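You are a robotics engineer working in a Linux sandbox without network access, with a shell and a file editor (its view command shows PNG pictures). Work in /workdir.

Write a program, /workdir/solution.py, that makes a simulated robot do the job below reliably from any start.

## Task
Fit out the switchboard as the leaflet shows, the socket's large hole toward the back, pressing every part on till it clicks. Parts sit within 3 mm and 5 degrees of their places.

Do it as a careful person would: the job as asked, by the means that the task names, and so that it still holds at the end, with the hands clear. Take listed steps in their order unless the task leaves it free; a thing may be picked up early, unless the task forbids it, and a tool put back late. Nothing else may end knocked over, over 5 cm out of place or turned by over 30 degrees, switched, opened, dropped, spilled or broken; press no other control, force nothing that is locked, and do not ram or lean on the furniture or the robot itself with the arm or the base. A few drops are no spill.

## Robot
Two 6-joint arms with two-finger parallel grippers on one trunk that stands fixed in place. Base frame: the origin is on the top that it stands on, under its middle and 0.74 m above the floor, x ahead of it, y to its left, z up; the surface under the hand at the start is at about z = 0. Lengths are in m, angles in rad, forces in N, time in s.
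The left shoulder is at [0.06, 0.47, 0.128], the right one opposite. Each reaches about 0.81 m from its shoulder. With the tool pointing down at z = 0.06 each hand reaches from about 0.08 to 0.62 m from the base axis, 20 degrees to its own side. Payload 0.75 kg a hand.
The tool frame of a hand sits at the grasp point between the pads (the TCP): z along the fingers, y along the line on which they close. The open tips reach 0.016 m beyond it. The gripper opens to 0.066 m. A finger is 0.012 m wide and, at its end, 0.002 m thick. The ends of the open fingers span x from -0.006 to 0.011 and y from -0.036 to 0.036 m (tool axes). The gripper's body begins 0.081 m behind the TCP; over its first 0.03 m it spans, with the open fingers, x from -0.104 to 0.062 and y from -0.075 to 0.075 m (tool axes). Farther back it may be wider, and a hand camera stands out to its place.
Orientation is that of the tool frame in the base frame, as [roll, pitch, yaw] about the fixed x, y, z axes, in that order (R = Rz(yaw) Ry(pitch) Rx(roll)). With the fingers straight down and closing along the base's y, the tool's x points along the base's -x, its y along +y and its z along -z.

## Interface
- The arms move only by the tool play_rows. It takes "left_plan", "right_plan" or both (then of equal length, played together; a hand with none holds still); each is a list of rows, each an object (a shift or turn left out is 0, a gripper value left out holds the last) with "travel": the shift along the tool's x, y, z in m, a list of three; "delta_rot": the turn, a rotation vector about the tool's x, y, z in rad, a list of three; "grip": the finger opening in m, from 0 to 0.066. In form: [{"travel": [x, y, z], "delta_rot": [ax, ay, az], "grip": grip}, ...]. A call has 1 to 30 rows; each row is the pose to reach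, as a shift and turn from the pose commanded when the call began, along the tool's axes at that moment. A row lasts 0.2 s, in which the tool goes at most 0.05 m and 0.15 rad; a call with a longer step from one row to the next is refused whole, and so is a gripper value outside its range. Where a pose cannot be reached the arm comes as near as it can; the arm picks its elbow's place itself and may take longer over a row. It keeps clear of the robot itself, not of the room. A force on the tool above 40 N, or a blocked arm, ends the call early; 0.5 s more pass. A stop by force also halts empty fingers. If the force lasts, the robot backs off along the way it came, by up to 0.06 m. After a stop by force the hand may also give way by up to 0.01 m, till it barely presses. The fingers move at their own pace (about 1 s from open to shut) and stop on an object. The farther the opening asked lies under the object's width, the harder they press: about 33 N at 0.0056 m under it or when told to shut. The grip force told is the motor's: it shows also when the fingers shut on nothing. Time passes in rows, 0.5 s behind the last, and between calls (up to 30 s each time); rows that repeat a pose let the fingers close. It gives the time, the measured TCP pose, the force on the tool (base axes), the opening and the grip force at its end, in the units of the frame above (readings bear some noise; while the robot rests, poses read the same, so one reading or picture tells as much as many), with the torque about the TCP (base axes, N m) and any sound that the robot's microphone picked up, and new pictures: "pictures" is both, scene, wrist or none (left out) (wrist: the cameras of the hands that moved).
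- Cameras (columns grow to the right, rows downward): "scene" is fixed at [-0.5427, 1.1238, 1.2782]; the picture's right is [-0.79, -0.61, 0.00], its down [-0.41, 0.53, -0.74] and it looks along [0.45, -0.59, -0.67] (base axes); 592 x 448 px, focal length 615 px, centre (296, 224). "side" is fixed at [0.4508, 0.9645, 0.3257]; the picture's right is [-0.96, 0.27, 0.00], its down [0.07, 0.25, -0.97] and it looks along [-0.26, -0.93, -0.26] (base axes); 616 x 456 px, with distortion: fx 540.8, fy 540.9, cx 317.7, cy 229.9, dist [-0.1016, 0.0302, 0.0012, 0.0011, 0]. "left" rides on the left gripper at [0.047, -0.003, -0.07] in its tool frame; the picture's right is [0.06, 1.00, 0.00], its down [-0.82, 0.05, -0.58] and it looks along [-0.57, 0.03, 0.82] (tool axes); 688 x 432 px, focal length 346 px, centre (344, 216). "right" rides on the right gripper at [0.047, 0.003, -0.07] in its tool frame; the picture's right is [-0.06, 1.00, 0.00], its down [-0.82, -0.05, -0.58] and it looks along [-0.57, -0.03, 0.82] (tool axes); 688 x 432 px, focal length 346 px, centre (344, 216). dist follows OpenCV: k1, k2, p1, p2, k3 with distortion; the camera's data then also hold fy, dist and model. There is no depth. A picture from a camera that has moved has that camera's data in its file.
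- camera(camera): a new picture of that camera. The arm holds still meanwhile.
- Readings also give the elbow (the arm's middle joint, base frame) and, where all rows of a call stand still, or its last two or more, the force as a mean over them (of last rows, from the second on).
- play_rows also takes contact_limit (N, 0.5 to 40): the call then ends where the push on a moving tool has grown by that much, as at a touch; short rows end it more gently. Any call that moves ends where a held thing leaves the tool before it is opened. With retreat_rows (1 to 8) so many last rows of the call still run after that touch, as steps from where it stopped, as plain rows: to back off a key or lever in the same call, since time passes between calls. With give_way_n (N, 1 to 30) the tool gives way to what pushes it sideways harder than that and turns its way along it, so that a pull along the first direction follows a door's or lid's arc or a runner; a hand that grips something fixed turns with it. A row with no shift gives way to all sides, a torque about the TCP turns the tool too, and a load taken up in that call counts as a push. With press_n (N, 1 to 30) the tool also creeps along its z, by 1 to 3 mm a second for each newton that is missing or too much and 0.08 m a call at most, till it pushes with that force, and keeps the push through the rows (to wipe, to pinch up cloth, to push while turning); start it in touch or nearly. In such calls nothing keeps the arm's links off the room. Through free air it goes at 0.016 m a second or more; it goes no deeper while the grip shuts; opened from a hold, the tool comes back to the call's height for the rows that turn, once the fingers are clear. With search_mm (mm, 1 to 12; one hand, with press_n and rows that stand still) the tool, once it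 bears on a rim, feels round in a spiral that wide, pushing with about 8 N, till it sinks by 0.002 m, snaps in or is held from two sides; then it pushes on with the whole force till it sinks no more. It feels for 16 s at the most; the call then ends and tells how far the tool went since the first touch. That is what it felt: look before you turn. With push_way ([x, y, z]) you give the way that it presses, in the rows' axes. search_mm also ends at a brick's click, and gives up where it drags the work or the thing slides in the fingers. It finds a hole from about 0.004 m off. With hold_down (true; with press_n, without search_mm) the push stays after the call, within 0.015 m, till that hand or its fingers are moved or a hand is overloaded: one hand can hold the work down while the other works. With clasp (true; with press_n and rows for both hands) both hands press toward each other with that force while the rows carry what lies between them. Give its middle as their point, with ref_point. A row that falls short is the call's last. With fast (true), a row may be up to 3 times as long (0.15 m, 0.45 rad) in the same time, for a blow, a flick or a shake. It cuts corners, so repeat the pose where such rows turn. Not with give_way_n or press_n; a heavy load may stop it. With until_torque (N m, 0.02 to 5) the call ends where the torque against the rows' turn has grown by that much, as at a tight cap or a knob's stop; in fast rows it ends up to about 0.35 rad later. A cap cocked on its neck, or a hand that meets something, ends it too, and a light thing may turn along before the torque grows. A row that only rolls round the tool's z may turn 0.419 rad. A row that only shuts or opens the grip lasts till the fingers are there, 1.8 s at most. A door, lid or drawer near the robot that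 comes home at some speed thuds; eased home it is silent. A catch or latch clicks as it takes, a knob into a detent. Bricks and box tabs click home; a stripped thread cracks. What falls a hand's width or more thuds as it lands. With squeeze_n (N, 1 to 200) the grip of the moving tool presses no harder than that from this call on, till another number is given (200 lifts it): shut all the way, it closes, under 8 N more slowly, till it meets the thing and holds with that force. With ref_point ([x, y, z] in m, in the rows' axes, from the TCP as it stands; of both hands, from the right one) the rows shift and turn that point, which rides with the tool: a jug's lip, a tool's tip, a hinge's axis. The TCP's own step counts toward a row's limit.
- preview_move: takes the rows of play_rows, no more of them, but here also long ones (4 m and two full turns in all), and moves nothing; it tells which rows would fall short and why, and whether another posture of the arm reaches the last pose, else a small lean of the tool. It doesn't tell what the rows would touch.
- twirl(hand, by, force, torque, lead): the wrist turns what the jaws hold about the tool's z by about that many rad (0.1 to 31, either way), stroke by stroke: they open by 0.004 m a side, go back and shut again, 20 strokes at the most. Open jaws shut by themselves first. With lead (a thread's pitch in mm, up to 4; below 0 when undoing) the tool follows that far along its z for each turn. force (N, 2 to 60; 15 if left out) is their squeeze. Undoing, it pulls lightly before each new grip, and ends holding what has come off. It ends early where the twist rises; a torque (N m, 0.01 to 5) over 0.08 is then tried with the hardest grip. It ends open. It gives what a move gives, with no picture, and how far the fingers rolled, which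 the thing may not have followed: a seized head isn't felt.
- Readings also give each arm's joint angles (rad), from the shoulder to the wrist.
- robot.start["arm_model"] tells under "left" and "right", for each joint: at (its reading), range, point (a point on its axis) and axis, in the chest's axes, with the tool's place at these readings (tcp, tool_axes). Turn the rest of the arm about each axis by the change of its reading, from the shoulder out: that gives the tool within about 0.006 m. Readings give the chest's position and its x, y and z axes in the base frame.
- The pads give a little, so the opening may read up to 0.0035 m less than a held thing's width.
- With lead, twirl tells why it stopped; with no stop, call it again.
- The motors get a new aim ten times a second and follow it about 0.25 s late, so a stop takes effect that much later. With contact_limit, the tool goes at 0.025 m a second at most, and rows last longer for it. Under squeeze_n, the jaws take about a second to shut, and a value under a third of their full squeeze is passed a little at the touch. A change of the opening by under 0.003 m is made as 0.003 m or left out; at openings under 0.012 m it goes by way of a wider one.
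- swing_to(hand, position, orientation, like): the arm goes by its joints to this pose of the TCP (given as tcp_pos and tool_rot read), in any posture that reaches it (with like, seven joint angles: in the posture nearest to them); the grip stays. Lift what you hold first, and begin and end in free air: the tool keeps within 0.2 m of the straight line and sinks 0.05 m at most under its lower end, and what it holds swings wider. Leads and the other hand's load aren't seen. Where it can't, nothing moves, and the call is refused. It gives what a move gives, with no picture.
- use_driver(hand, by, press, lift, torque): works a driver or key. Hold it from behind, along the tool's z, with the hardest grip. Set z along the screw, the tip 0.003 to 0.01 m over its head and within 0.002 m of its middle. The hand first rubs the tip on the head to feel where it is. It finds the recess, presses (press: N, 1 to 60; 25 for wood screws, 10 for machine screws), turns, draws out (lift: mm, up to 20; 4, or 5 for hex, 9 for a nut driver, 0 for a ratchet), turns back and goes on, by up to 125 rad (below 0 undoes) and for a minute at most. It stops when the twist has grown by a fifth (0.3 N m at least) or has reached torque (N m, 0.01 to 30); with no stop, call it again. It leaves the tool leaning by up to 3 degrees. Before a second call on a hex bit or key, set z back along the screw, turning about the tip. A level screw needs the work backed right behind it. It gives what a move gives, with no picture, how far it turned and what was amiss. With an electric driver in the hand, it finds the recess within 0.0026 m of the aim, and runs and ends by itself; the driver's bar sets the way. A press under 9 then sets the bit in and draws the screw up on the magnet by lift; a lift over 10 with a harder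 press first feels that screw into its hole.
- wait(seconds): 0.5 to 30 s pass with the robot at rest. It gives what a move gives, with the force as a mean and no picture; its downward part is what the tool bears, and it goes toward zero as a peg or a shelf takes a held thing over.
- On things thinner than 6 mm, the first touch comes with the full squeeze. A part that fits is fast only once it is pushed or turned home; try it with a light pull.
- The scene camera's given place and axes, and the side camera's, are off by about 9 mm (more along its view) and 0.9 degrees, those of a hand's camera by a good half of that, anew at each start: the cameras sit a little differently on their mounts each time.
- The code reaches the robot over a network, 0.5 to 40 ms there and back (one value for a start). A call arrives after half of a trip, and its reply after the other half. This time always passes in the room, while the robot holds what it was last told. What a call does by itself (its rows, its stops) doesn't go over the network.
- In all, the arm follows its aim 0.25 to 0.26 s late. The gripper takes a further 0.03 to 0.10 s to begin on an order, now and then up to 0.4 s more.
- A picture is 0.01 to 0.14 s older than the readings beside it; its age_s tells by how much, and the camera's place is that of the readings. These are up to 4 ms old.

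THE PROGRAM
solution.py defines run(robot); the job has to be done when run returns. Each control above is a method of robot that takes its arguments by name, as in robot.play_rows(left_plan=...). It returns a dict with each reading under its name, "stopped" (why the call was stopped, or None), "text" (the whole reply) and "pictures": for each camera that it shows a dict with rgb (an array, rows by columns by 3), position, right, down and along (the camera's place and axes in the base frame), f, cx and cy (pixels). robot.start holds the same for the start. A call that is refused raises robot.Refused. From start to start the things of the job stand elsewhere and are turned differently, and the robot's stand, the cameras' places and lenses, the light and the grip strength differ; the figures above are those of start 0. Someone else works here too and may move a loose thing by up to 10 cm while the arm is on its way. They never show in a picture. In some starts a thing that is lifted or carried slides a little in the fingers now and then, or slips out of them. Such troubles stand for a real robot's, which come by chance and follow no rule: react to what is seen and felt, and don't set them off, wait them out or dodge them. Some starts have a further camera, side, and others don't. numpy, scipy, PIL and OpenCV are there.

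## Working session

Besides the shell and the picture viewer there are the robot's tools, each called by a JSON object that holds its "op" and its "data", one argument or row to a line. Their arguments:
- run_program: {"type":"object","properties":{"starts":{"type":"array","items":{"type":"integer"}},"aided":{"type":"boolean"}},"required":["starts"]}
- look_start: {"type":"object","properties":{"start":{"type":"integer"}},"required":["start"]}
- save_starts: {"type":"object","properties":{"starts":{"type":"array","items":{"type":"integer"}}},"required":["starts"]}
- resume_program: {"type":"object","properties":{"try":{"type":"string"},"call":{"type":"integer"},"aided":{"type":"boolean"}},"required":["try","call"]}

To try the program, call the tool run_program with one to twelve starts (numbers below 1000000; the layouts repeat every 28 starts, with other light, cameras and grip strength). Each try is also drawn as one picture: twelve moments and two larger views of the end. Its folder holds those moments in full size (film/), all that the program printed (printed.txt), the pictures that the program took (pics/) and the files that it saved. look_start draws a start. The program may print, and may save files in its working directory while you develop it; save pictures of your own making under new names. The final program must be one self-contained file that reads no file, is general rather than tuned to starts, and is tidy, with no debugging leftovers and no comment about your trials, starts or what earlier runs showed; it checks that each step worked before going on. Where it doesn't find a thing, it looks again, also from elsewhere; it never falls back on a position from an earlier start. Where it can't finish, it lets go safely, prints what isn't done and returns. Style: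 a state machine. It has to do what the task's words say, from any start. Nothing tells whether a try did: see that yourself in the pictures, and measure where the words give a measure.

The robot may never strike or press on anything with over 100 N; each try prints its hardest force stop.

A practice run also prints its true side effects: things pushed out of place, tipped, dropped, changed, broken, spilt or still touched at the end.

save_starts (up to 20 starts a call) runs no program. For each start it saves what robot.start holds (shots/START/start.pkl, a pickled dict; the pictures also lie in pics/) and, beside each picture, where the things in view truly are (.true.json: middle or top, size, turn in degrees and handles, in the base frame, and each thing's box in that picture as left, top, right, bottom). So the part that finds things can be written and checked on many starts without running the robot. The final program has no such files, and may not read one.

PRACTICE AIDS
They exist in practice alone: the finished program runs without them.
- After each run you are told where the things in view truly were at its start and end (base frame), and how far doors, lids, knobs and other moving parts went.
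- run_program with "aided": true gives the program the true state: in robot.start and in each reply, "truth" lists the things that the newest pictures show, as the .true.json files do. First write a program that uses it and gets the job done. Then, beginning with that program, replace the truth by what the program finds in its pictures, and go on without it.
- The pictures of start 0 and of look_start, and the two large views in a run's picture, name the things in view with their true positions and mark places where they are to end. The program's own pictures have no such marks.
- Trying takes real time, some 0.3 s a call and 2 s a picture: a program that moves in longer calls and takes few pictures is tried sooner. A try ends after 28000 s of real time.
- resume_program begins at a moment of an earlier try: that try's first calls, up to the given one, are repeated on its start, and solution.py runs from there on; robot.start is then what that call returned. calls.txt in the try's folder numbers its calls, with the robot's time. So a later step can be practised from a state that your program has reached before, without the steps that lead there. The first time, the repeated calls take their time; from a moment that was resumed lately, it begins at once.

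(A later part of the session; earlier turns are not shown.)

```bash
cd /workdir; ls -la . dev dev/src runs; wc -l dev/src/*
```

```text
.:
total 84
drwxr-xr-x  7 agent agent  4096 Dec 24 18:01 .
drwxr-xr-x 22 root  root   4096 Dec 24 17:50 ..
drwxr-xr-x  3 agent agent  4096 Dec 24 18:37 dev
drwxr-xr-x  2 agent agent  4096 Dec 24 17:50 pics
drwxr-xr-x 17 agent agent  4096 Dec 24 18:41 runs
drwxr-xr-x 32 agent agent  4096 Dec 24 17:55 shots
-rw-r--r--  1 agent agent   462 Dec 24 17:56 show.py
-rw-r--r--  1 agent agent   851 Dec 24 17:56 show2.py
-rw-r--r--  1 agent agent 41739 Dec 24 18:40 solution.py
drwxr-xr-x  3 agent agent  4096 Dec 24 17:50 start0

dev:
total 160
drwxr-xr-x 3 agent agent 4096 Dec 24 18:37 .
drwxr-xr-x 7 agent agent 4096 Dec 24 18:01 ..
-rw-r--r-- 1 agent agent  642 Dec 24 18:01 a1.py
-rw-r--r-- 1 agent agent  729 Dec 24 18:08 a2.py
-rw-r--r-- 1 agent agent 1486 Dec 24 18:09 b1.py
-rw-r--r-- 1 agent agent 1383 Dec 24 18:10 b2.py
-rw-r--r-- 1 agent agent  467 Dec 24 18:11 b3.py
-rw-r--r-- 1 agent agent 1355 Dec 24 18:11 ba.py
-rw-r--r-- 1 agent agent 2483 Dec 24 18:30 ba2.py
-rw-r--r-- 1 agent agent 2201 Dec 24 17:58 base.py
-rw-r--r-- 1 agent agent  313 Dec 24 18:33 build.py
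-rw-r--r-- 1 agent agent 1066 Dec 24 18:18 c1.py
-rw-r--r-- 1 agent agent 1653 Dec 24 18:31 c2.py
-rw-r--r-- 1 agent agent 2438 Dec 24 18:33 data.py
-rw-r--r-- 1 agent agent 1639 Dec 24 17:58 e1.py
-rw-r--r-- 1 agent agent 2130 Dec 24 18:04 e2.py
-rw-r--r-- 1 agent agent 7733 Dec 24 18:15 eng0.py
-rw-r--r-- 1 agent agent  448 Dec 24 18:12 f1.py
-rw-r--r-- 1 agent agent 4794 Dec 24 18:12 f2.py
-rw-r--r-- 1 agent agent  735 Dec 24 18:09 geo.py
-rw-r--r-- 1 agent agent 2640 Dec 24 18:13 k1.py
-rw-r--r-- 1 agent agent 1316 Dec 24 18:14 k2.py
-rw-r--r-- 1 agent agent 1082 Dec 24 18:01 kin.py
-rw-r--r-- 1 agent agent 1430 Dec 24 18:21 lib.py
-rw-r--r-- 1 agent agent 1171 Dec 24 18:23 m1.py
-rw-r--r-- 1 agent agent 1464 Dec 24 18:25 m2.py
-rw-r--r-- 1 agent agent  709 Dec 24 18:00 mont.py
-rw-r--r-- 1 agent agent 1141 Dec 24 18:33 rec.py
-rw-r--r-- 1 agent agent  489 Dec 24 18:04 rect.py
-rw-r--r-- 1 agent agent 1037 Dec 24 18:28 s1.py
-rw-r--r-- 1 agent agent 1205 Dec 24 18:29 s2.py
-rw-r--r-- 1 agent agent  434 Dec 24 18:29 s3.py
drwxr-xr-x 2 agent agent 4096 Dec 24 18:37 src
-rw-r--r-- 1 agent agent  797 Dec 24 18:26 t1.py
-rw-r--r-- 1 agent agent 1914 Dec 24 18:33 x1.py
-rw-r--r-- 1 agent agent 1030 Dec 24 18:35 x1a.py
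-rw-r--r-- 1 agent agent  787 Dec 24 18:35 x1b.py
-rw-r--r-- 1 agent agent 4076 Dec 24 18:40 x2.py

dev/src:
total 56
drwxr-xr-x 2 agent agent  4096 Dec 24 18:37 .
drwxr-xr-x 3 agent agent  4096 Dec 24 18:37 ..
-rw-r--r-- 1 agent agent  1847 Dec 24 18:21 10_geom.py
-rw-r--r-- 1 agent agent  3252 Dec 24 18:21 20_shape.py
-rw-r--r-- 1 agent agent  2639 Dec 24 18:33 25_parts.py
-rw-r--r-- 1 agent agent 11514 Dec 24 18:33 30_view.py
-rw-r--r-- 1 agent agent  4994 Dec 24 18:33 35_search.py
-rw-r--r-- 1 agent agent  5260 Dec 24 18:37 40_model.py
-rw-r--r-- 1 agent agent  7016 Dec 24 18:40 50_arm.py

runs:
total 68
drwxr-xr-x 17 agent agent 4096 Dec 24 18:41 .
drwxr-xr-x  7 agent agent 4096 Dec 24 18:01 ..
drwxr-xr-x  3 agent agent 4096 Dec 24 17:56 003_start20
drwxr-xr-x  4 agent agent 4096 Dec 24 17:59 004_start20
drwxr-xr-x  4 agent agent 4096 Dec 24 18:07 005_start0
drwxr-xr-x  4 agent agent 4096 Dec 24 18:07 005_start15
drwxr-xr-x  4 agent agent 4096 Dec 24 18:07 005_start21
drwxr-xr-x  4 agent agent 4096 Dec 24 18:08 005_start23
drwxr-xr-x  4 agent agent 4096 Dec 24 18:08 005_start3
drwxr-xr-x  4 agent agent 4096 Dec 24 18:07 005_start7
drwxr-xr-x  4 agent agent 4096 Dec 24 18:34 006_start0
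drwxr-xr-x  4 agent agent 4096 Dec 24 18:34 006_start3
drwxr-xr-x  4 agent agent 4096 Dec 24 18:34 006_start7
drwxr-xr-x  4 agent agent 4096 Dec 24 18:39 007_start0
drwxr-xr-x  4 agent agent 4096 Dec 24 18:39 007_start7
drwxr-xr-x  4 agent agent 4096 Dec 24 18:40 008_start0
drwxr-xr-x  4 agent agent 4096 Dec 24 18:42 009_start0
   76 dev/src/10_geom.py
   72 dev/src/20_shape.py
   37 dev/src/25_parts.py
  228 dev/src/30_view.py
  116 dev/src/35_search.py
  104 dev/src/40_model.py
  154 dev/src/50_arm.py
  787 total
```

```bash
cd /workdir/dev; cat src/10_geom.py src/20_shape.py src/25_parts.py
```

```text
"""Fits out the switchboard: ten modules, the knob, the fuse carrier and two frames.

Everything is found in the hand cameras by matching simple 3-D models to the pictures.
Lengths are in mm, angles in rad, poses are 4 x 4 matrices.
"""
import itertools
from dataclasses import dataclass
from functools import cached_property

import cv2
import numpy as np
from scipy import ndimage
from scipy.optimize import least_squares
from scipy.spatial.transform import Rotation

DEG = np.pi / 180
X, Y, Z = np.eye(3)


# ---------------------------------------------------------------- geometry

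def rot(vector):
    return cv2.Rodrigues(np.asarray(vector, float))[0]


def rotvec(matrix):
    return Rotation.from_matrix(matrix).as_rotvec()


def unit(v):
    return v / (np.linalg.norm(v, axis=-1, keepdims=True) + 1e-12)


def pose(position=(0, 0, 0), axes=None):
    T = np.eye(4)
    T[:3, 3] = position
    if axes is not None:
        T[:3, :3] = axes
    return T


def turn(vector):
    return pose(axes=rot(vector))


def inv(T):
    return pose(-T[:3, :3].T @ T[:3, 3], T[:3, :3].T)


def carry(T, points):
    return points @ T[:3, :3].T + T[:3, 3]


def moved(T, shift=(0, 0, 0), spin=(0, 0, 0)):
    """T shifted, and turned about its own origin, both in the axes it is given in."""
    return pose(T[:3, 3] + shift, rot(spin) @ T[:3, :3])


def gap(A, B):
    """The shift and turn that take pose A to pose B."""
    return np.r_[B[:3, 3] - A[:3, 3], rotvec(B[:3, :3] @ A[:3, :3].T)]


def tilt(T):
    return np.arccos(np.clip(T[2, 2], -1, 1))


def rect(width, length, x=0.0, y=0.0):
    return np.array([[-1, -1], [1, -1], [1, 1], [-1, 1]]) * (width / 2, length / 2) + (x, y)


def disc(diameter, x=0.0, y=0.0, corners=20):
    a = np.arange(corners) * 2 * np.pi / corners
    return np.c_[np.cos(a), np.sin(a)] * diameter / 2 + (x, y)


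# ---------------------------------------------------------------- models

class Shape:
    """A thing made of convex blocks and flat marks, stacked along its z axis."""

    def __init__(self):
        self.pieces = []   # corners, colour, whether it is a flat mark
        self.solids = []   # face normals, face offsets
        self.lines = []    # two ends, the two faces' normals, bevel, colour, whether flat

    def block(self, outline, low, high, colour, bevel=0.0, slope=0.0, edged=True):
        sides, top = self._normals(outline), unit(Z - slope * Y)
        corners = np.vstack([np.c_[outline, np.full(len(outline), low)],
                             np.c_[outline, high + slope * outline[:, 1]]])
        self.pieces.append((corners, colour, False))
        self.solids.append((np.vstack([sides, top, -Z]),
                            np.r_[(sides[:, :2] * outline).sum(1), high * top[2], -low]))
        return self.walls(outline, low, high, colour, bevel, slope) if edged else self

    def walls(self, outline, low, high, colour, bevel=0.0, slope=0.0):
        """The edges of a block, or of a hole if the outline runs clockwise."""
        sides, top = self._normals(outline), unit(Z - slope * Y)
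        before = np.roll(sides, 1, 0)
        mitre = (sides + before) / (1 + (sides * before).sum(1, keepdims=True))
        core = outline - bevel * mitre[:, :2]
        lower = np.c_[core, np.full(len(core), low + bevel)]
        upper = np.c_[core, high - bevel + slope * core[:, 1]]
        for i in range(len(core)):
            self.lines += [(upper[i - 1], upper[i], top, before[i], bevel, colour, False),
                           (lower[i - 1], lower[i], -Z, before[i], bevel, colour, False),
                           (lower[i], upper[i], before[i], sides[i], bevel, colour, False)]
        return self

    def mark(self, outline, z, colour):
        corners = np.c_[outline, np.full(len(outline), z + 0.01)]
        self.pieces.append((corners, colour, True))
        for a, b, side in zip(corners, np.roll(corners, -1, 0), self._normals(outline)):
            self.lines.append((a, b, Z, side, 0.0, colour, True))
        return self

    @staticmethod
    def _normals(outline):
        d = np.roll(outline, -1, 0) - outline
        return unit(np.c_[d[:, 1], -d[:, 0], np.zeros(len(d))])

    @cached_property
    def edges(self):
        return [np.array(column) for column in zip(*self.lines)]

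    @cached_property
    def corners(self):
        return np.vstack([corners for corners, _, _ in self.pieces])

    @cached_property
    def middle(self):
        return (self.corners.min(0) + self.corners.max(0)) / 2

    @cached_property
    def size(self):
        return np.ptp(self.corners, axis=0)

    def hides(self, points, eye):
        """Which points cannot be seen from the eye (both in the shape's frame)."""
        hidden = np.zeros(len(points), bool)
        for normals, offsets in self.solids:
            pace = (eye - points) @ normals.T
            reach = (offsets - 0.2 - points @ normals.T) / np.where(abs(pace) < 1e-9, 1e-9, pace)
            enter = np.where(pace < 0, reach, 0).max(1)
            hidden |= np.where(pace >= 0, reach, 1).min(1) > np.maximum(enter, 0)
        return hidden


import os
DIM = {'pw': 22.1, 'pl': 45.0, 'ph': 10.0, 'pb': 0.9, 'bw': 18.5, 'bl': 37.3, 'bh': 15.0, 'rw': 16.0, 'rl': 34.0, 'rh': 2.6, 'rs': 0.07, 'rb': 0.5, 'dw': 44.2, 'bd': 17.69, 'bz': 4.2, 'nw': 14.0, 'nl': 26.4, 'nh': 3.0, 'nb': 1.0, 'sw': 11.74, 'sl': 29.74, 'td': 5.4, 'th': 9.42, 'h1': 7.28, 'y1': 11.17, 'h2': 5.26, 'x2': 9.34, 'y2': -10.53, 'kd': 28.0, 'kb': 0.8, 'kh': 14.4, 'cd': 20.56, 'ch': 0.8, 'cw': 15.98, 'cl': 34.0, 'cz': 14.0, 'cb': 1.55, 'fw': 10.44, 'fl': 27.67, 'fh': 8.0, 'mw': 3.79, 'ml': 19.56, 'Fl': 165.0, 'Fw': 58.0, 'Fh': 9.0, 'Fa': 135.63, 'Fb': 46.16, 'Fr': 0.4, 'Fc': 2.5}
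def parts(d):
    d = type('D', (), d)
    def module(colour, cells=1):
        return (Shape().block(rect(d.bw + 22.5 * (cells - 1), d.bl), -d.bh, 2, 'black')
                .block(rect(d.pw if cells == 1 else d.dw, d.pl), 0, d.ph, colour, d.pb))
    S = {}
    for k, c in (('main', 'red'), ('switch', 'white')):
        S[k] = module(c).block(rect(d.rw, d.rl), d.ph - 2, d.ph + d.rh, c, edged=False)
    S['bell'] = module('white').block(disc(d.bd), d.ph - 2, d.ph + d.bz, 'green', 1)
    S['neon'] = module('black').block(rect(d.nw, d.nl), d.ph - 2, d.ph + d.nh, 'orange', d.nb)
    S['base'] = module('black').mark(rect(d.sw, d.sl), d.ph, 'black')
    S['regulator'] = module('grey', 2).block(disc(d.td, corners=12), d.ph - 2, d.ph + d.th, 'gold')
    S['socket'] = (module('ivory', 2).mark(disc(d.h1, 0, d.y1, 12), d.ph, 'black')
                   .mark(disc(d.h2, d.x2, d.y2, 12), d.ph, 'black').mark(disc(d.h2, -d.x2, d.y2, 12), d.ph, 'black'))
    S['knob'] = Shape().block(disc(d.kd), 0, d.kh, 'black', d.kb).mark(disc(d.cd), d.kh + d.ch, 'grey')
    S['carrier'] = (Shape().block(rect(d.fw, d.fl), -d.fh, 2, 'gold').block(rect(d.cw, d.cl), 0, d.cz, 'white', d.cb)
                    .mark(rect(d.mw, d.ml), d.cz, 'red'))
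    F = Shape().walls(rect(d.Fw, d.Fl), 0, d.Fh, 'gold', d.Fr).walls(rect(d.Fb, d.Fa)[::-1], 0, d.Fh, 'gold')
    for s in (-1, 1):
        F.block(rect((d.Fw - d.Fb) / 2, d.Fl, s * (d.Fw + d.Fb) / 4), 0, d.Fh, 'gold', edged=False)
        F.block(rect(d.Fw, (d.Fl - d.Fa) / 2, 0, s * (d.Fl + d.Fa) / 4), 0, d.Fh, 'gold', edged=False)
    S['frame'] = F
    return S
SHAPES = parts(DIM)
def make_box():
    S = Shape().block(rect(199.4, 155.5), -38, -21, 'wood', 2.5).block(rect(175, 138.8), -21, 0, 'steel')
    S.mark(rect(99.8, 11.8), 0.3, 'yellow')
    for row in (1, -1):
        for k, n in ((0.5, 1), (1.5, 1), (2.5, 1), (3.5, 1), (5, 2)):
            S.mark(rect(19.2 + (n - 1) * 22.5, 38.1, row * (k - 3) * 22.5, row * 37.9), 0, 'black')
    return S
BOX = make_box()
BOX_HEIGHT = 38.0
```

```bash
cd /workdir/dev; cat src/30_view.py src/35_search.py
```

```text
# ---------------------------------------------------------------- seeing

# Colours as (log red/green, log blue/green, log green): mean, and spread.
COLOURS = {
    'table': ((-0.165, -0.13, 4.85), (0.035, 0.04, 0.33)),
    'board': ((-0.165, 0.27, 4.45), (0.05, 0.06, 0.30)),
    'white': ((0.02, -0.05, 5.25), (0.04, 0.045, 0.28)),
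    'ivory': ((0.035, -0.13, 5.25), (0.04, 0.05, 0.28)),
    'grey': ((0.0, 0.0, 4.95), (0.035, 0.035, 0.22)),
    'steel': ((0.0, 0.0, 5.0), (0.04, 0.04, 0.35)),
    'black': ((-0.02, 0.02, 3.70), (0.055, 0.085, 0.40)),
    'red': ((0.88, -0.07, 4.20), (0.22, 0.08, 0.35)),
    'orange': ((0.50, -0.70, 4.75), (0.12, 0.24, 0.30)),
    'gold': ((0.16, -0.45, 4.80), (0.045, 0.12, 0.42)),
    'yellow': ((0.15, -1.10, 5.05), (0.05, 0.24, 0.28)),
    'green': ((-0.68, -0.44, 4.85), (0.19, 0.10, 0.32)),
    'wood': ((0.19, -0.13, 4.30), (0.08, 0.08, 0.28)),
}
PALETTE = list(COLOURS)


def log_colour(rgb):
    r, g, b = np.log(rgb + 12).transpose(2, 0, 1)
    return np.dstack([r - g, b - g, g])


def colour_cast(pictures):
    """How a camera's colours differ from COLOURS, told by the table top."""
    pixels = np.vstack([log_colour(cv2.blur(p['rgb'].astype(np.float32), (3, 3)))[::4, ::4].reshape(-1, 3)
                        for p in pictures])
    table = np.array(COLOURS['table'][0])
    found = table
    for width in (0.12, 0.08, 0.05):
        near = (abs(pixels - found) < (width, width, 0.5)).all(1)
        if near.sum() > 100:
            found = np.median(pixels[near], axis=0)
    return (found - table - (0, 0, 0.15)).astype(np.float32)


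class View:
    """One picture of a hand camera, and where that camera was."""

    def __init__(self, picture, camera, cast):
        self.rgb = picture['rgb'].astype(np.float32)
        self.focal = picture['f']
        self.centre = np.array([picture['cx'], picture['cy']]) - 0.5
        self.camera, self.cast = camera, cast
        self.blind = np.zeros(self.rgb.shape[:2], np.uint8)

    def pixels(self, points):
        local = carry(inv(self.camera), points)
        return local[..., :2] / np.maximum(local[..., 2:], 1) * self.focal + self.centre

    def ray(self, pixel):
        return self.camera[:3, :3] @ np.r_[(np.asarray(pixel) - self.centre) / self.focal, 1]

    def point_at(self, pixel, height):
        ray = self.ray(pixel)
        return self.camera[:3, 3] + ray * (height - self.camera[2, 3]) / min(ray[2], -1e-3)

    def sees(self, pixels):
        at = pixels.round().astype(int)
        seen = ((at > 3) & (at < np.array(self.blind.shape[::-1]) - 4)).all(1)
        seen[seen] = self.blind[at[seen, 1], at[seen, 0]] == 0
        return seen

    def cover(self, points, margin=3):
        """Leaves out the part of the picture that the hull of these points takes."""
        hull = cv2.convexHull(np.clip(self.pixels(points), -9999, 9999).round().astype(np.int32))
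        cv2.fillConvexPoly(self.blind, hull, 1)
        cv2.polylines(self.blind, [hull], True, 1, 2 * margin + 1)

    @cached_property
    def likeness(self):
        """For each colour a map, from 0 to 1, of how well the pixels agree with it."""
        colour = log_colour(cv2.GaussianBlur(self.rgb, (0, 0), 0.7)) - self.cast
        maps = []
        for mean, spread in COLOURS.values():
            off = (colour - np.float32(mean)) / np.float32(spread)
            maps.append(1 / (1 + (np.einsum('ijk,ijk->ij', off, off) / 7) ** 3))
        return np.array(maps)

    @cached_property
    def ground(self):
        return self.likeness[:2].max(0)

    def paint(self, shape, T, corner, size, scale=1.0):
        """Draws a shape into a window of the picture: colour numbers, 0 where it isn't."""
        canvas = np.zeros(size[::-1], np.uint8)
        eye = carry(inv(T), self.camera[:3, 3])[2]
        points = ((self.pixels(carry(T, shape.corners)) - corner + 0.5) * scale - 0.5) * 16
        points = np.clip(points, -1e5, 1e5).astype(np.int32)
        layers, first = [], 0
        for corners, colour, flat in shape.pieces:
            low, high = corners[0, 2], corners[-1, 2]
            if not flat or eye > high:
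                layers.append((-max(low - eye, eye - high, 0), first, len(corners), colour))
            first += len(corners)
        for _, first, count, colour in sorted(layers):
            hull = cv2.convexHull(points[first:first + count])
            cv2.fillConvexPoly(canvas, hull, PALETTE.index(colour), shift=4)
        return canvas


def edge_samples(shape, T, view, pitch=3.0):
    """Spots on the outline and the marks that the view should show: edge numbers, fractions."""
    a, b, face1, face2, _, _, flat = shape.edges
    eye = carry(inv(T), view.camera[:3, 3])
    front1, front2 = ((eye - a) * face1).sum(1) > 0, ((eye - a) * face2).sum(1) > 0
    length = np.linalg.norm(view.pixels(carry(T, a)) - view.pixels(carry(T, b)), axis=1)
    count = np.where(np.where(flat, front1, front1 != front2), np.clip(length // pitch, 1, 150), 0).astype(int)
    edge = np.repeat(np.arange(len(a)), count)
    along = (np.arange(len(edge)) - np.repeat(count.cumsum() - count, count) + 0.5) / count[edge]
    points, _ = edge_points(shape, T, view, edge, along)
    keep = view.sees(view.pixels(carry(T, points))) & ~shape.hides(points, eye)
    keep &= (count[edge] < 5) | (np.minimum(along, 1 - along) * length[edge] > 2.5)
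    return edge[keep], along[keep]


def edge_points(shape, T, view, edge, along):
    """Those spots in the shape's frame, and the outward normals of their edges in the picture."""
    a, b, face1, face2, bevel, _, flat = (column[edge] for column in shape.edges)
    local = inv(view.camera) @ T
    points = a + (b - a) * along[:, None]
    out = unit(np.cross(b - a, points - inv(local)[:3, 3]))
    out *= np.sign((out * (face2 + face1 * ~flat[:, None])).sum(1))[:, None]
    return points + bevel[:, None] * out, unit((out @ local[:3, :3].T)[:, :2])


def find_edges(view, pixels, normals, colours, spread):
    """How far along each normal the picture has an edge of that colour, and how clear it is."""
    steps = np.arange(-int(2.5 * spread + 3), int(2.5 * spread + 3.1) + 0.1, 0.5)
    line = (pixels[:, None] + steps[:, None] * normals[:, None]).astype(np.float32)
    aside = (normals[:, None, ::-1] * (1, -1)).astype(np.float32)
    profile = sum(cv2.remap(view.rgb, line + k * aside, None, cv2.INTER_LINEAR, borderMode=cv2.BORDER_REPLICATE)
                  for k in (-1, 0, 1)) / 3
    at = np.clip(line.round().astype(int), 0, np.array(view.blind.shape[::-1]) - 1)
    like = view.likeness[np.array([PALETTE.index(c) for c in colours])[:, None], at[..., 1], at[..., 0]]
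    slope = np.linalg.norm(profile[:, 2:] - profile[:, :-2], axis=2)[:, 1:-1]
    slope, steps = slope / np.sqrt(profile[:, 2:-2].mean(2) / 100 + 0.2), steps[2:-2]
    here = slope[:, 2:-2]
    score = ((here >= slope[:, 3:-1]) & (here > slope[:, 1:-3])) * here / (here + 25)
    score *= np.exp(-0.5 * (steps[2:-2] / spread) ** 2) * (0.25 + like[:, :-8] * (1 - like[:, 8:]))
    rows, best = np.arange(len(score)), score.argmax(1) + 2
    before, peak, after = (slope[rows, best + k] for k in (-2, 0, 2))
    offset = steps[best] + np.clip((before - after) / (2 * (before - 2 * peak + after) - 1e-6), -0.5, 0.5)
    return offset, np.where(score.max(1) > 0.004, peak ** 2 / (peak ** 2 + 64), 0)


def fit_edges(shape, T, views, spreads=(3, 2, 1.5, 1, 1), leeway=(10, 10, 10, 0.1, 0.1, 0.1)):
    """Moves a shape onto its edges in the views. Gives the pose and the share of edges met."""
    start, stiffness = T, 1 / np.array(leeway) ** 2
    for spread in spreads:
        found = []
        for view in views:
            edge, along = edge_samples(shape, T, view)
            if len(edge):
                points, normals = edge_points(shape, T, view, edge, along)
                pixels = view.pixels(carry(T, points))
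                offset, clear = find_edges(view, pixels, normals, shape.edges[5][edge], spread)
                found.append((view, points, normals, pixels + offset[:, None] * normals, clear))
        if sum(len(f[1]) for f in found) < 12:
            return start, 0.0
        for _ in range(3):
            normal, pull, met = np.diag(stiffness), stiffness * gap(T, start), []
            for view, points, normals, targets, clear in found:
                world = carry(T, points)
                local = carry(inv(view.camera), world)
                miss = ((targets - view.pixels(world)) * normals).sum(1)
                way = np.c_[normals, -(normals * local[:, :2]).sum(1) / local[:, 2]] * view.focal / local[:, 2:]
                way = way @ view.camera[:3, :3].T
                jacobian = np.c_[way, np.cross(world - T[:3, 3], way)]
                weight = clear / (1 + (miss / (0.6 * spread)) ** 2)
                normal = normal + jacobian.T @ (jacobian * weight[:, None])
                pull = pull + jacobian.T @ (weight * miss)
                met.append(clear * (abs(miss) < 0.9))
            step = np.linalg.solve(normal, pull)
            T = moved(T, step[:3], step[3:])
    return T, float(np.concatenate(met).mean())


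class Window:
    """A shrunken part of a view in which painted shapes are compared with the colours seen."""

    def __init__(self, view, point, radius, pixels_per_mm=0.8):
        self.view = view
        per_mm = view.focal / max(carry(inv(view.camera), point)[2], 50)
        self.shrink = max(1, round(per_mm / pixels_per_mm))
        self.side = 2 * int(radius * per_mm * 1.15 / self.shrink)
        self.corner = (view.pixels(point) - self.side * self.shrink / 2).round()
        self.per_mm = per_mm / self.shrink
        self.seen = self._cut(1 - view.blind.astype(np.float32))
        self.ground = self._cut(view.ground)
        self.gains = {}

    def _cut(self, image):
        full = self.side * self.shrink
        part = cv2.warpAffine(image, np.c_[np.eye(2), -self.corner], (full, full), flags=cv2.INTER_NEAREST)
        return cv2.resize(part, (self.side, self.side), interpolation=cv2.INTER_AREA)

    def gain(self, colour):
        """What a pixel earns if it is painted this colour (0: if it borders on the shape)."""
        if colour not in self.gains:
            if colour:
                like = self._cut(self.view.likeness[colour])
                self.gains[colour] = (1.6 * like - 0.6 - 0.6 * self.ground) * self.seen
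            else:
                self.gains[colour] = 0.5 * (self.ground - 1) * self.seen
        return self.gains[colour]

    def match(self, shape, T):
        """Slides the painted shape over the window. Gives the score (mm2), its share of the best
        possible one, and the pose moved to where it fits."""
        view = self.view
        canvas = view.paint(shape, T, self.corner, (self.side, self.side), 1 / self.shrink)
        border = cv2.dilate(canvas, np.ones((5, 5))) > 0
        x, y, w, h = cv2.boundingRect(border.astype(np.uint8))
        if not w:
            return -np.inf, 0.0, T
        canvas, border = canvas[y:y + h, x:x + w], border[y:y + h, x:x + w]
        scores = sum(cv2.matchTemplate(self.gain(colour), ((canvas == colour) & border).astype(np.float32), cv2.TM_CCORR)
                     for colour in np.unique(canvas))
        _, score, _, at = cv2.minMaxLoc(scores)
        middle = carry(T, shape.middle)
        there = view.point_at(view.pixels(middle) + (np.array(at) - (x, y)) * self.shrink, middle[2])
        return score / self.per_mm ** 2, score / np.count_nonzero(canvas), moved(T, there - middle)


def nudge(window, shape, T, steps, axes=(X, Y, Z)):
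    """Turns a shape about its middle, step by step, as long as it matches the window better."""
    best = window.match(shape, T)
    for step, axis in itertools.product(steps, axes):
        for sign in (1, -1):
            spin = pose(shape.middle) @ turn(axis * step * sign) @ pose(-shape.middle)
            tried = window.match(shape, best[2] @ spin)
            if tried[0] > best[0]:
                best = tried
                break
    return best


def find_box(view, guess, shape=None):
    """The box's pose in a view, searched for widely round the guess; None if it isn't seen."""
    shape = shape or BOX
    window = Window(view, guess[:3, 3], 260, 0.4)
    tries = [window.match(shape, moved(guess, Z * rise, Z * yaw * DEG))
             for yaw in range(-30, 31, 5) for rise in (-20, 0, 20)]
    best, best_met = None, 0.6
    for _, _, T in sorted(tries, key=lambda found: -found[0])[:4]:
        T = nudge(window, shape, T, (4 * DEG, 2 * DEG))[2]
        T, met = fit_edges(shape, T, [view], (8, 6, 5, 4, 3, 2, 1.5, 1, 1), (30, 30, 30, 0.1, 0.1, 0.1))
        if met > best_met:
            best, best_met = T, met
        if met > 0.75:
            break
    return best, best_met


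@dataclass
class Sighting:
    kind: str
    T: np.ndarray
    score: float
    share: float
    met: float = 0.0

    @property
    def middle(self):
        return carry(self.T, SHAPES[self.kind].middle)


def resting_poses(kind, point, rests, step):
    """The ways in which a part can lie with its middle over a point."""
    shape = SHAPES[kind]
    for rest in rests:
        upright = abs(rest[2, 2]) > 0.99
        span = 1 if upright and kind == 'knob' else 180 if upright and kind != 'socket' else 360
        for yaw in range(0, span, step):
            R = rot(Z * yaw * DEG) @ rest
            middle = R @ shape.middle
            yield pose((point[0] - middle[0], point[1] - middle[1], 3 - (shape.corners @ R[2]).min()), R)


USUAL_RESTS = (np.eye(3), rot(Y * 85 * DEG))
RARE_RESTS = (rot(Y * 180 * DEG), rot(X * 85 * DEG))
KEY_COLOURS = {'main': 'red', 'switch': 'white', 'bell': 'white', 'neon': 'black', 'base': 'black', 'regulator': 'grey',
               'socket': 'ivory', 'knob': 'black', 'carrier': 'white', 'frame': 'gold'}


def identify(view, point, kinds, rests=USUAL_RESTS):
    """The best way to explain what the view shows round a point, as one of these kinds of part."""
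    tries = []
    windows = {False: Window(view, point, 48), True: Window(view, point, 150, 0.6)}
    for kind in kinds:
        window = windows[kind == 'frame']
        if (window.gain(PALETTE.index(KEY_COLOURS[kind])) > 0.3).sum() < 80 * window.per_mm ** 2:
            continue
        for rest in rests[:1] if kind == 'frame' else rests:
            poses = resting_poses(kind, point, [rest], 6 if kind == 'frame' else 18)
            tries.append((*max((window.match(SHAPES[kind], T) for T in poses), key=lambda m: m[0]), kind))
    best = None
    for _, _, T, kind in sorted(tries, key=lambda found: -found[0])[:3]:
        steps = np.array((3, 1.5) if kind == 'frame' else (12, 8, 4)) * DEG
        score, share, T = nudge(windows[kind == 'frame'], SHAPES[kind], T, steps)
        if best is None or score > best.score:
            best = Sighting(kind, T, score, share)
    return best


def spots(view, weight, blur, level):
    """The points on the table at which a map of the picture has its peaks, highest first."""
    small = cv2.resize(weight * (view.blind == 0), None, fx=0.5, fy=0.5, interpolation=cv2.INTER_AREA)
    sigma = blur * view.focal / view.camera[2, 3] / 2
    smooth = cv2.GaussianBlur(small, (0, 0), sigma, borderType=cv2.BORDER_CONSTANT)
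    rows, columns = np.nonzero((smooth == ndimage.maximum_filter(smooth, int(3 * sigma) + 1)) & (smooth > level))
    order = np.argsort(-smooth[rows, columns])
    return [view.point_at((2 * columns[k], 2 * rows[k]), 15) for k in order]


def find_parts(view, kinds, within):
    """All loose parts of these kinds that a view shows at points that pass the test `within`."""
    found = []
    small = [kind for kind in kinds if kind != 'frame']
    gold = view.likeness[PALETTE.index('gold')]
    seeds = [(point, ['frame']) for point in spots(view, gold, 30, 0.06) if 'frame' in kinds]
    seeds += [(point, small) for point in spots(view, (1 - view.ground) * (1 - 0.7 * gold), 7, 0.5)]
    for point, candidates in seeds:
        if within(point):
            best = identify(view, point, candidates)
            if best and best.share > 0.3:
                found.append(best)
    return distinct(found)


def distinct(sightings):
    kept = []
    for one in sorted(sightings, key=lambda s: -s.score):
        apart = 45 if one.kind == 'frame' else 20
        if all(np.linalg.norm((one.middle - other.middle)[:2]) > apart or (one.kind == 'frame') != (other.kind == 'frame')
               for other in kept):
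            kept.append(one)
    return kept
```

```bash
cd /workdir/dev; cat src/40_model.py src/50_arm.py
```

```text
# ---------------------------------------------------------------- the arm's geometry

LINKS = ((-Z, (0, 0, 0)), (Y, (60, 0, 300)), (Y, (0, 0, 300)), (-Z, (0, 0, 0)), (Y, (0, 0, 0)), (-Z, (0, 0, 200)))
REAL_JOINTS = [0, 1, 3, 4, 5, 6]
WIDE = 66.0   # the gripper's full opening
TIP = 16.8    # how far the fingertips reach beyond the TCP
# Three edges of a finger in the tool frame, y counted from the finger's inner face, and their outward side.
FINGER_EDGES = (((6.03, -0.11, 16.84), (-1.6, -0.17, 16.77), (0, -1, 1)),
                ((8.32, 2.18, 16.0), (15.56, 17.92, -20.0), (1, 0, 1)),
                ((-1.6, -0.17, 16.77), (-22.38, 5.67, -40.0), (0, -1, 0)))


def link_frames(shoulder, q):
    """The frames of the six joints and of the tool."""
    frames, T = [], pose(shoulder)
    for (axis, link), angle in zip(LINKS, q):
        frames.append(T @ turn(axis * angle))
        T = frames[-1] @ pose(link)
    return frames + [T]


def joints_for(shoulder, T):
    """The joint angles, elbow up, for a tool pose; None if it is out of reach."""
    x, y, z = T[:3, 3] - 200 * T[:3, 2] - shoulder
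    out, upper = np.hypot(x, y), np.hypot(60, 300)
    cosine = (upper ** 2 + out ** 2 + z ** 2 - 300 ** 2) / (2 * upper * np.hypot(out, z))
    if abs(cosine) > 1:
        return None
    heading, lean = np.arctan2(y, x), np.arctan2(out, z) - np.arccos(cosine)
    fore = np.arctan2(out - upper * np.sin(lean), z - upper * np.cos(lean))
    R = (rot(Z * heading) @ rot(Y * fore)).T @ T[:3, :3]
    lean -= np.arctan2(60, 300)
    return np.array([-heading, lean, fore - lean, -np.arctan2(R[1, 2], R[0, 2]),
                     np.arccos(np.clip(R[2, 2], -1, 1)), -np.arctan2(R[2, 1], -R[2, 0])])


def gravity_torques(q):
    """Roughly what the arm's own weight puts on each joint, in N m."""
    frames = link_frames((0, 0, 0), q)
    at = np.array([T[:3, 3] for T in frames]) / 1000
    masses = (((at[1] + at[2]) / 2, 0.8, 2), ((at[2] + at[4]) / 2, 0.7, 3), (0.55 * at[4] + 0.45 * at[6], 0.7, 6))
    axes = np.array([T[:3, :3] @ axis for T, (axis, _) in zip(frames, LINKS)])
    return sum(9.81 * kg * (np.cross(Z, centre - at[:6]) * axes).sum(1) * (np.arange(6) < joints)
               for centre, kg, joints in masses)


def finger_edges(opening):
    return [(np.array(a) * (1, side, 1) + Y * side * opening / 2, np.array(b) * (1, side, 1) + Y * side * opening / 2,
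             np.array(out) * (1, side, 1)) for side in (-1, 1) for a, b, out in FINGER_EDGES]


def cover_fingers(view, tool, opening):
    finger = ((8.5, 0, 17), (-2, -0.3, 17), (-26, 6.5, -50), (8.5, 3, 17), (15.6, 18, -20), (0, 40, -40))
    behind = ((15.6, 18, -20), (-26, 6.5, -50), (15.6, 120, -20), (-26, 120, -50))
    for side, outline in itertools.product((-1, 1), (finger, behind)):
        view.cover(carry(tool, np.array(outline) * (1, side, 1) + Y * side * opening / 2))


def find_mount(pictures, openings, mount, cast):
    """The camera's true pose on the hand, told by where the pictures show the fingers."""
    views = [View(picture, np.eye(4), cast) for picture in pictures]
    fingers, tool = Shape(), inv(mount)
    for a, b, out in finger_edges(np.mean(openings)):
        a, b = carry(tool, np.array([a, b]))
        fingers.lines.append((a, b, unit(-a), tool[:3, :3] @ out, 0.0, 'black', True))
    points, normals = edge_points(fingers, np.eye(4), views[0], np.repeat(range(6), 10),
                                  np.tile(np.linspace(0.1, 0.7, 10), 6))
    shifts = np.array(list(itertools.product(np.arange(-15, 15.1), np.arange(-15, 15.1), range(-15, 16, 3))))
    pixels = views[0].pixels(points + shifts[:, None])
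    light = np.log(np.mean([cv2.blur(view.rgb.max(2), (3, 3)) for view in views], axis=0) + 12)
    inside, outside = (ndimage.map_coordinates(light, (pixels + k * normals).T[::-1], order=0, mode='nearest')
                       for k in (-4, 4))
    T = pose(shifts[np.clip(outside - inside, -1, 0.8).sum(0).argmax()])
    T, met = fit_edges(fingers, T, views, (5, 4, 3, 2, 1.5, 1, 1), (5, 5, 5, 0.01, 0.01, 0.01))
    return mount @ inv(T), met


USUAL_ERRORS = np.array([0, 0, 0, 0, 0, 0, 0.3, 2.5, 4]) / 1000


def misreading(q, errors):
    """How far the joints truly are from their readings: errors[:6], and a sag of errors[6:] per N m."""
    return errors[:6] + np.r_[0, errors[6:9], errors[8], 0] * gravity_torques(q)


def true_tool(shoulder, q, errors):
    return link_frames(shoulder, q + misreading(q, errors))[-1]


def find_joint_errors(shoulder, sightings):
    """The errors under which all sightings (joint angles, box in the tool frame) show one level box.
    Gives them with the worst disagreement left, in mm."""
    spread = np.array([20, 10, 15, 50, 30, 40, 1, 2, 2]) / 1000

    def misses(x):
        box = pose((x[9], x[10], BOX_HEIGHT), rot(Z * x[11]))
        return np.array([gap(box, true_tool(shoulder, q, x[:9]) @ T) for q, T in sightings]) * (1, 1, 1, 150, 150, 150)

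    first = true_tool(shoulder, sightings[0][0], USUAL_ERRORS) @ sightings[0][1]
    x = np.r_[USUAL_ERRORS, first[:2, 3], np.arctan2(first[1, 0], first[0, 0])]
    x = least_squares(lambda x: np.r_[misses(x).ravel() / 0.4, (x[:9] - USUAL_ERRORS) / spread], x, x_scale='jac').x
    return x[:9], abs(misses(x)).max()


# ---------------------------------------------------------------- one arm

class Trouble(Exception):
    """A step did not work out."""


def down(yaw, pitch=0.0):
    """Tool axes with the fingers down; a pitch turns the hand camera toward straight down."""
    return rot(Z * yaw) @ rot(Y * (np.pi + pitch))


def joint_lag(q):
    """How far a command has to lead each joint to hold it, and how much more to move it."""
    torque = gravity_torques(q)
    return (-np.array([0, 2.9, 3.2, 5, 5, 0]) * torque / 1000,
            np.array([2.5, 3.5 + 1.75 * abs(torque[1]), 8.5, 4, 5, 3.5]) / 1000)


class Arm:
    """Moves one arm to true poses in spite of its misreading, sagging and sticking joints."""

    def __init__(self, robot, name):
        start = robot.start
        self.robot, self.name = robot, name
        self.shoulder = (np.array(start['arm_model'][name]['point'][1]) + start['chest position']) * 1000
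        self.side = np.sign(self.shoulder[1])
        self.errors = USUAL_ERRORS
        self.note(start)
        self.aim = self.q
        picture = start['pictures'][name]
        axes = Rotation.from_matrix(np.array([picture[key] for key in ('right', 'down', 'along')]).T).as_matrix()
        self.mount = inv(self.as_read(self.q)) @ pose(np.array(picture['position']) * 1000, axes)
        self.cast = colour_cast([picture])

    def note(self, reply):
        axes = Rotation.from_euler('xyz', reply[self.name + '_tool_rot']).as_matrix()
        self.q = joints_for(self.shoulder, pose(np.array(reply[self.name + '_tcp_pos']) * 1000, axes))
        self.opening = reply[self.name + '_opening'] * 1000
        self.reply = reply

    def as_read(self, q):
        return link_frames(self.shoulder, q)[-1]

    @property
    def tool(self):
        return true_tool(self.shoulder, self.q, self.errors)

    def joints(self, T):
        """The joint readings at which the tool truly is at T; None if that posture is not a good one."""
        q = joints_for(self.shoulder, T)
        if q is None:
            return None
        q = q - misreading(q, self.errors)
        return q if self.allowed(q) else None

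    def allowed(self, q):
        """Within the joints' ranges, and with the elbow not swung far out beside the robot."""
        overhang = -300 * np.sin(q[1]) * np.sin(q[0]) * self.side + 46 * abs(np.cos(q[0]))
        return overhang < 128 and q[2] > 0.3 and abs(q[3]) < 1.9 and 0.3 < q[4] < 2.16 and abs(q[5]) < 2.98

    def route(self, start, end):
        """Joint angles for rows from start to end, the tool's height changing evenly."""
        first, last = self.as_read(start), self.as_read(end)
        swing = abs(end - start)
        count = int(max(swing @ (600, 600, 500, 200, 200, 0) / 50, np.linalg.norm(gap(first, last)[:3]) / 35,
                        (swing[[0, 3, 4, 5]].sum() + abs((end - start)[1:3].sum())) / 0.13)) + 1
        steps = []
        for share in np.arange(1, count + 1) / count:
            q = start + (end - start) * share
            T = self.as_read(q)
            T[2, 3] = first[2, 3] + (last[2, 3] - first[2, 3]) * share
            level = joints_for(self.shoulder, T)
            steps.append(q if level is None or level[2] < 0.3 else level)
        return steps

    def rows(self, aims, grip=None):
        base = inv(self.as_read(self.aim))
        rows = []
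        for aim in aims:
            step = base @ self.as_read(aim)
            rows.append({'travel': (step[:3, 3] / 1000).tolist(), 'delta_rot': rotvec(step[:3, :3]).tolist()})
            if grip is not None:
                rows[-1]['grip'] = grip / 1000
        return rows

    def play(self, aims, grip=None, **options):
        """Commands these joint angles, one a row. Tells whether all rows ran."""
        for first in range(0, len(aims), 30):
            batch = aims[first:first + 30]
            self.note(self.robot.play_rows(**{self.name + '_plan': self.rows(batch, grip)}, **options))
            if self.reply['stopped']:
                self.aim = self.q
                return False
            hold, slip = joint_lag(self.q)
            self.aim = self.q + hold + np.clip(batch[-1] - self.q - hold, -slip - 0.004, slip + 0.004)
        return True

    def aims_through(self, targets):
        """Commands that bring the joints to each of these angles in turn."""
        aims, q, aim = [], self.q, self.aim
        for target in targets:
            hold, slip = joint_lag(target)
            lead = np.where(abs(target - q) < 0.0012, aim - target, hold + np.sign(target - q) * slip)
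            aims += self.route(aim, target + lead)
            q, aim = target, target + lead
        return aims

    def go(self, *poses, grip=None, within=None, tries=4, **options):
        """Moves the tool through the poses, then corrects it till it is within so many mm of the last."""
        targets = [self.joints(T) for T in poses]
        if any(target is None for target in targets):
            raise Trouble(f'the {self.name} arm does not reach there')
        for _ in range(tries):
            aims, before = self.aims_through(targets), targets[-2] if len(targets) > 1 else self.q
            if not self.play(aims + aims[-1:], grip, **options):
                return False
            hold, slip = joint_lag(self.q)
            self.aim = np.where(abs(self.q - before) > 0.03, self.q + hold + np.sign(self.q - before) * slip, self.aim)
            miss = gap(self.tool, poses[-1])
            if np.linalg.norm(miss[:3]) < (within or 12) and np.linalg.norm(miss[3:]) < 0.05:
                break
            targets = targets[-1:]
        return np.linalg.norm(miss[:3]) < 12

    def grip(self, opening, **options):
        self.play([self.aim] * 2, opening, **options)

    def picture(self):
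        return self.robot.camera(camera=self.name)['pictures'][self.name]

    def view(self, picture=None):
        picture = picture or self.picture()
        view = View(picture, self.tool @ self.mount, self.cast)
        cover_fingers(view, self.tool, self.opening)
        return view

    def looking_at(self, point, distance, yaw, pitch):
        """The tool pose whose camera has a point at that distance, clear of the fingers."""
        axes = down(yaw, pitch)
        return pose(point - axes @ (self.mount[:3, 3] + distance * (rot(-Y * 18 * DEG) @ Z)), axes)

    def viewpoint(self, point, distance, yaw, pitch, clear=lambda T: True):
        """The nearest such pose that the arm can take."""
        changes = itertools.product(range(-180, 180, 15), range(-40, 41, 5))
        for more_yaw, more_pitch in sorted(changes, key=lambda c: np.hypot(c[0] / 3, c[1])):
            T = self.looking_at(point, distance, yaw + more_yaw * DEG, pitch + more_pitch * DEG)
            if self.joints(T) is not None and clear(T):
                return T
        raise Trouble(f'the {self.name} camera cannot be brought there')

    def bearing(self, point):
        return np.arctan2(point[1] - self.shoulder[1], point[0] - self.shoulder[0])
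```

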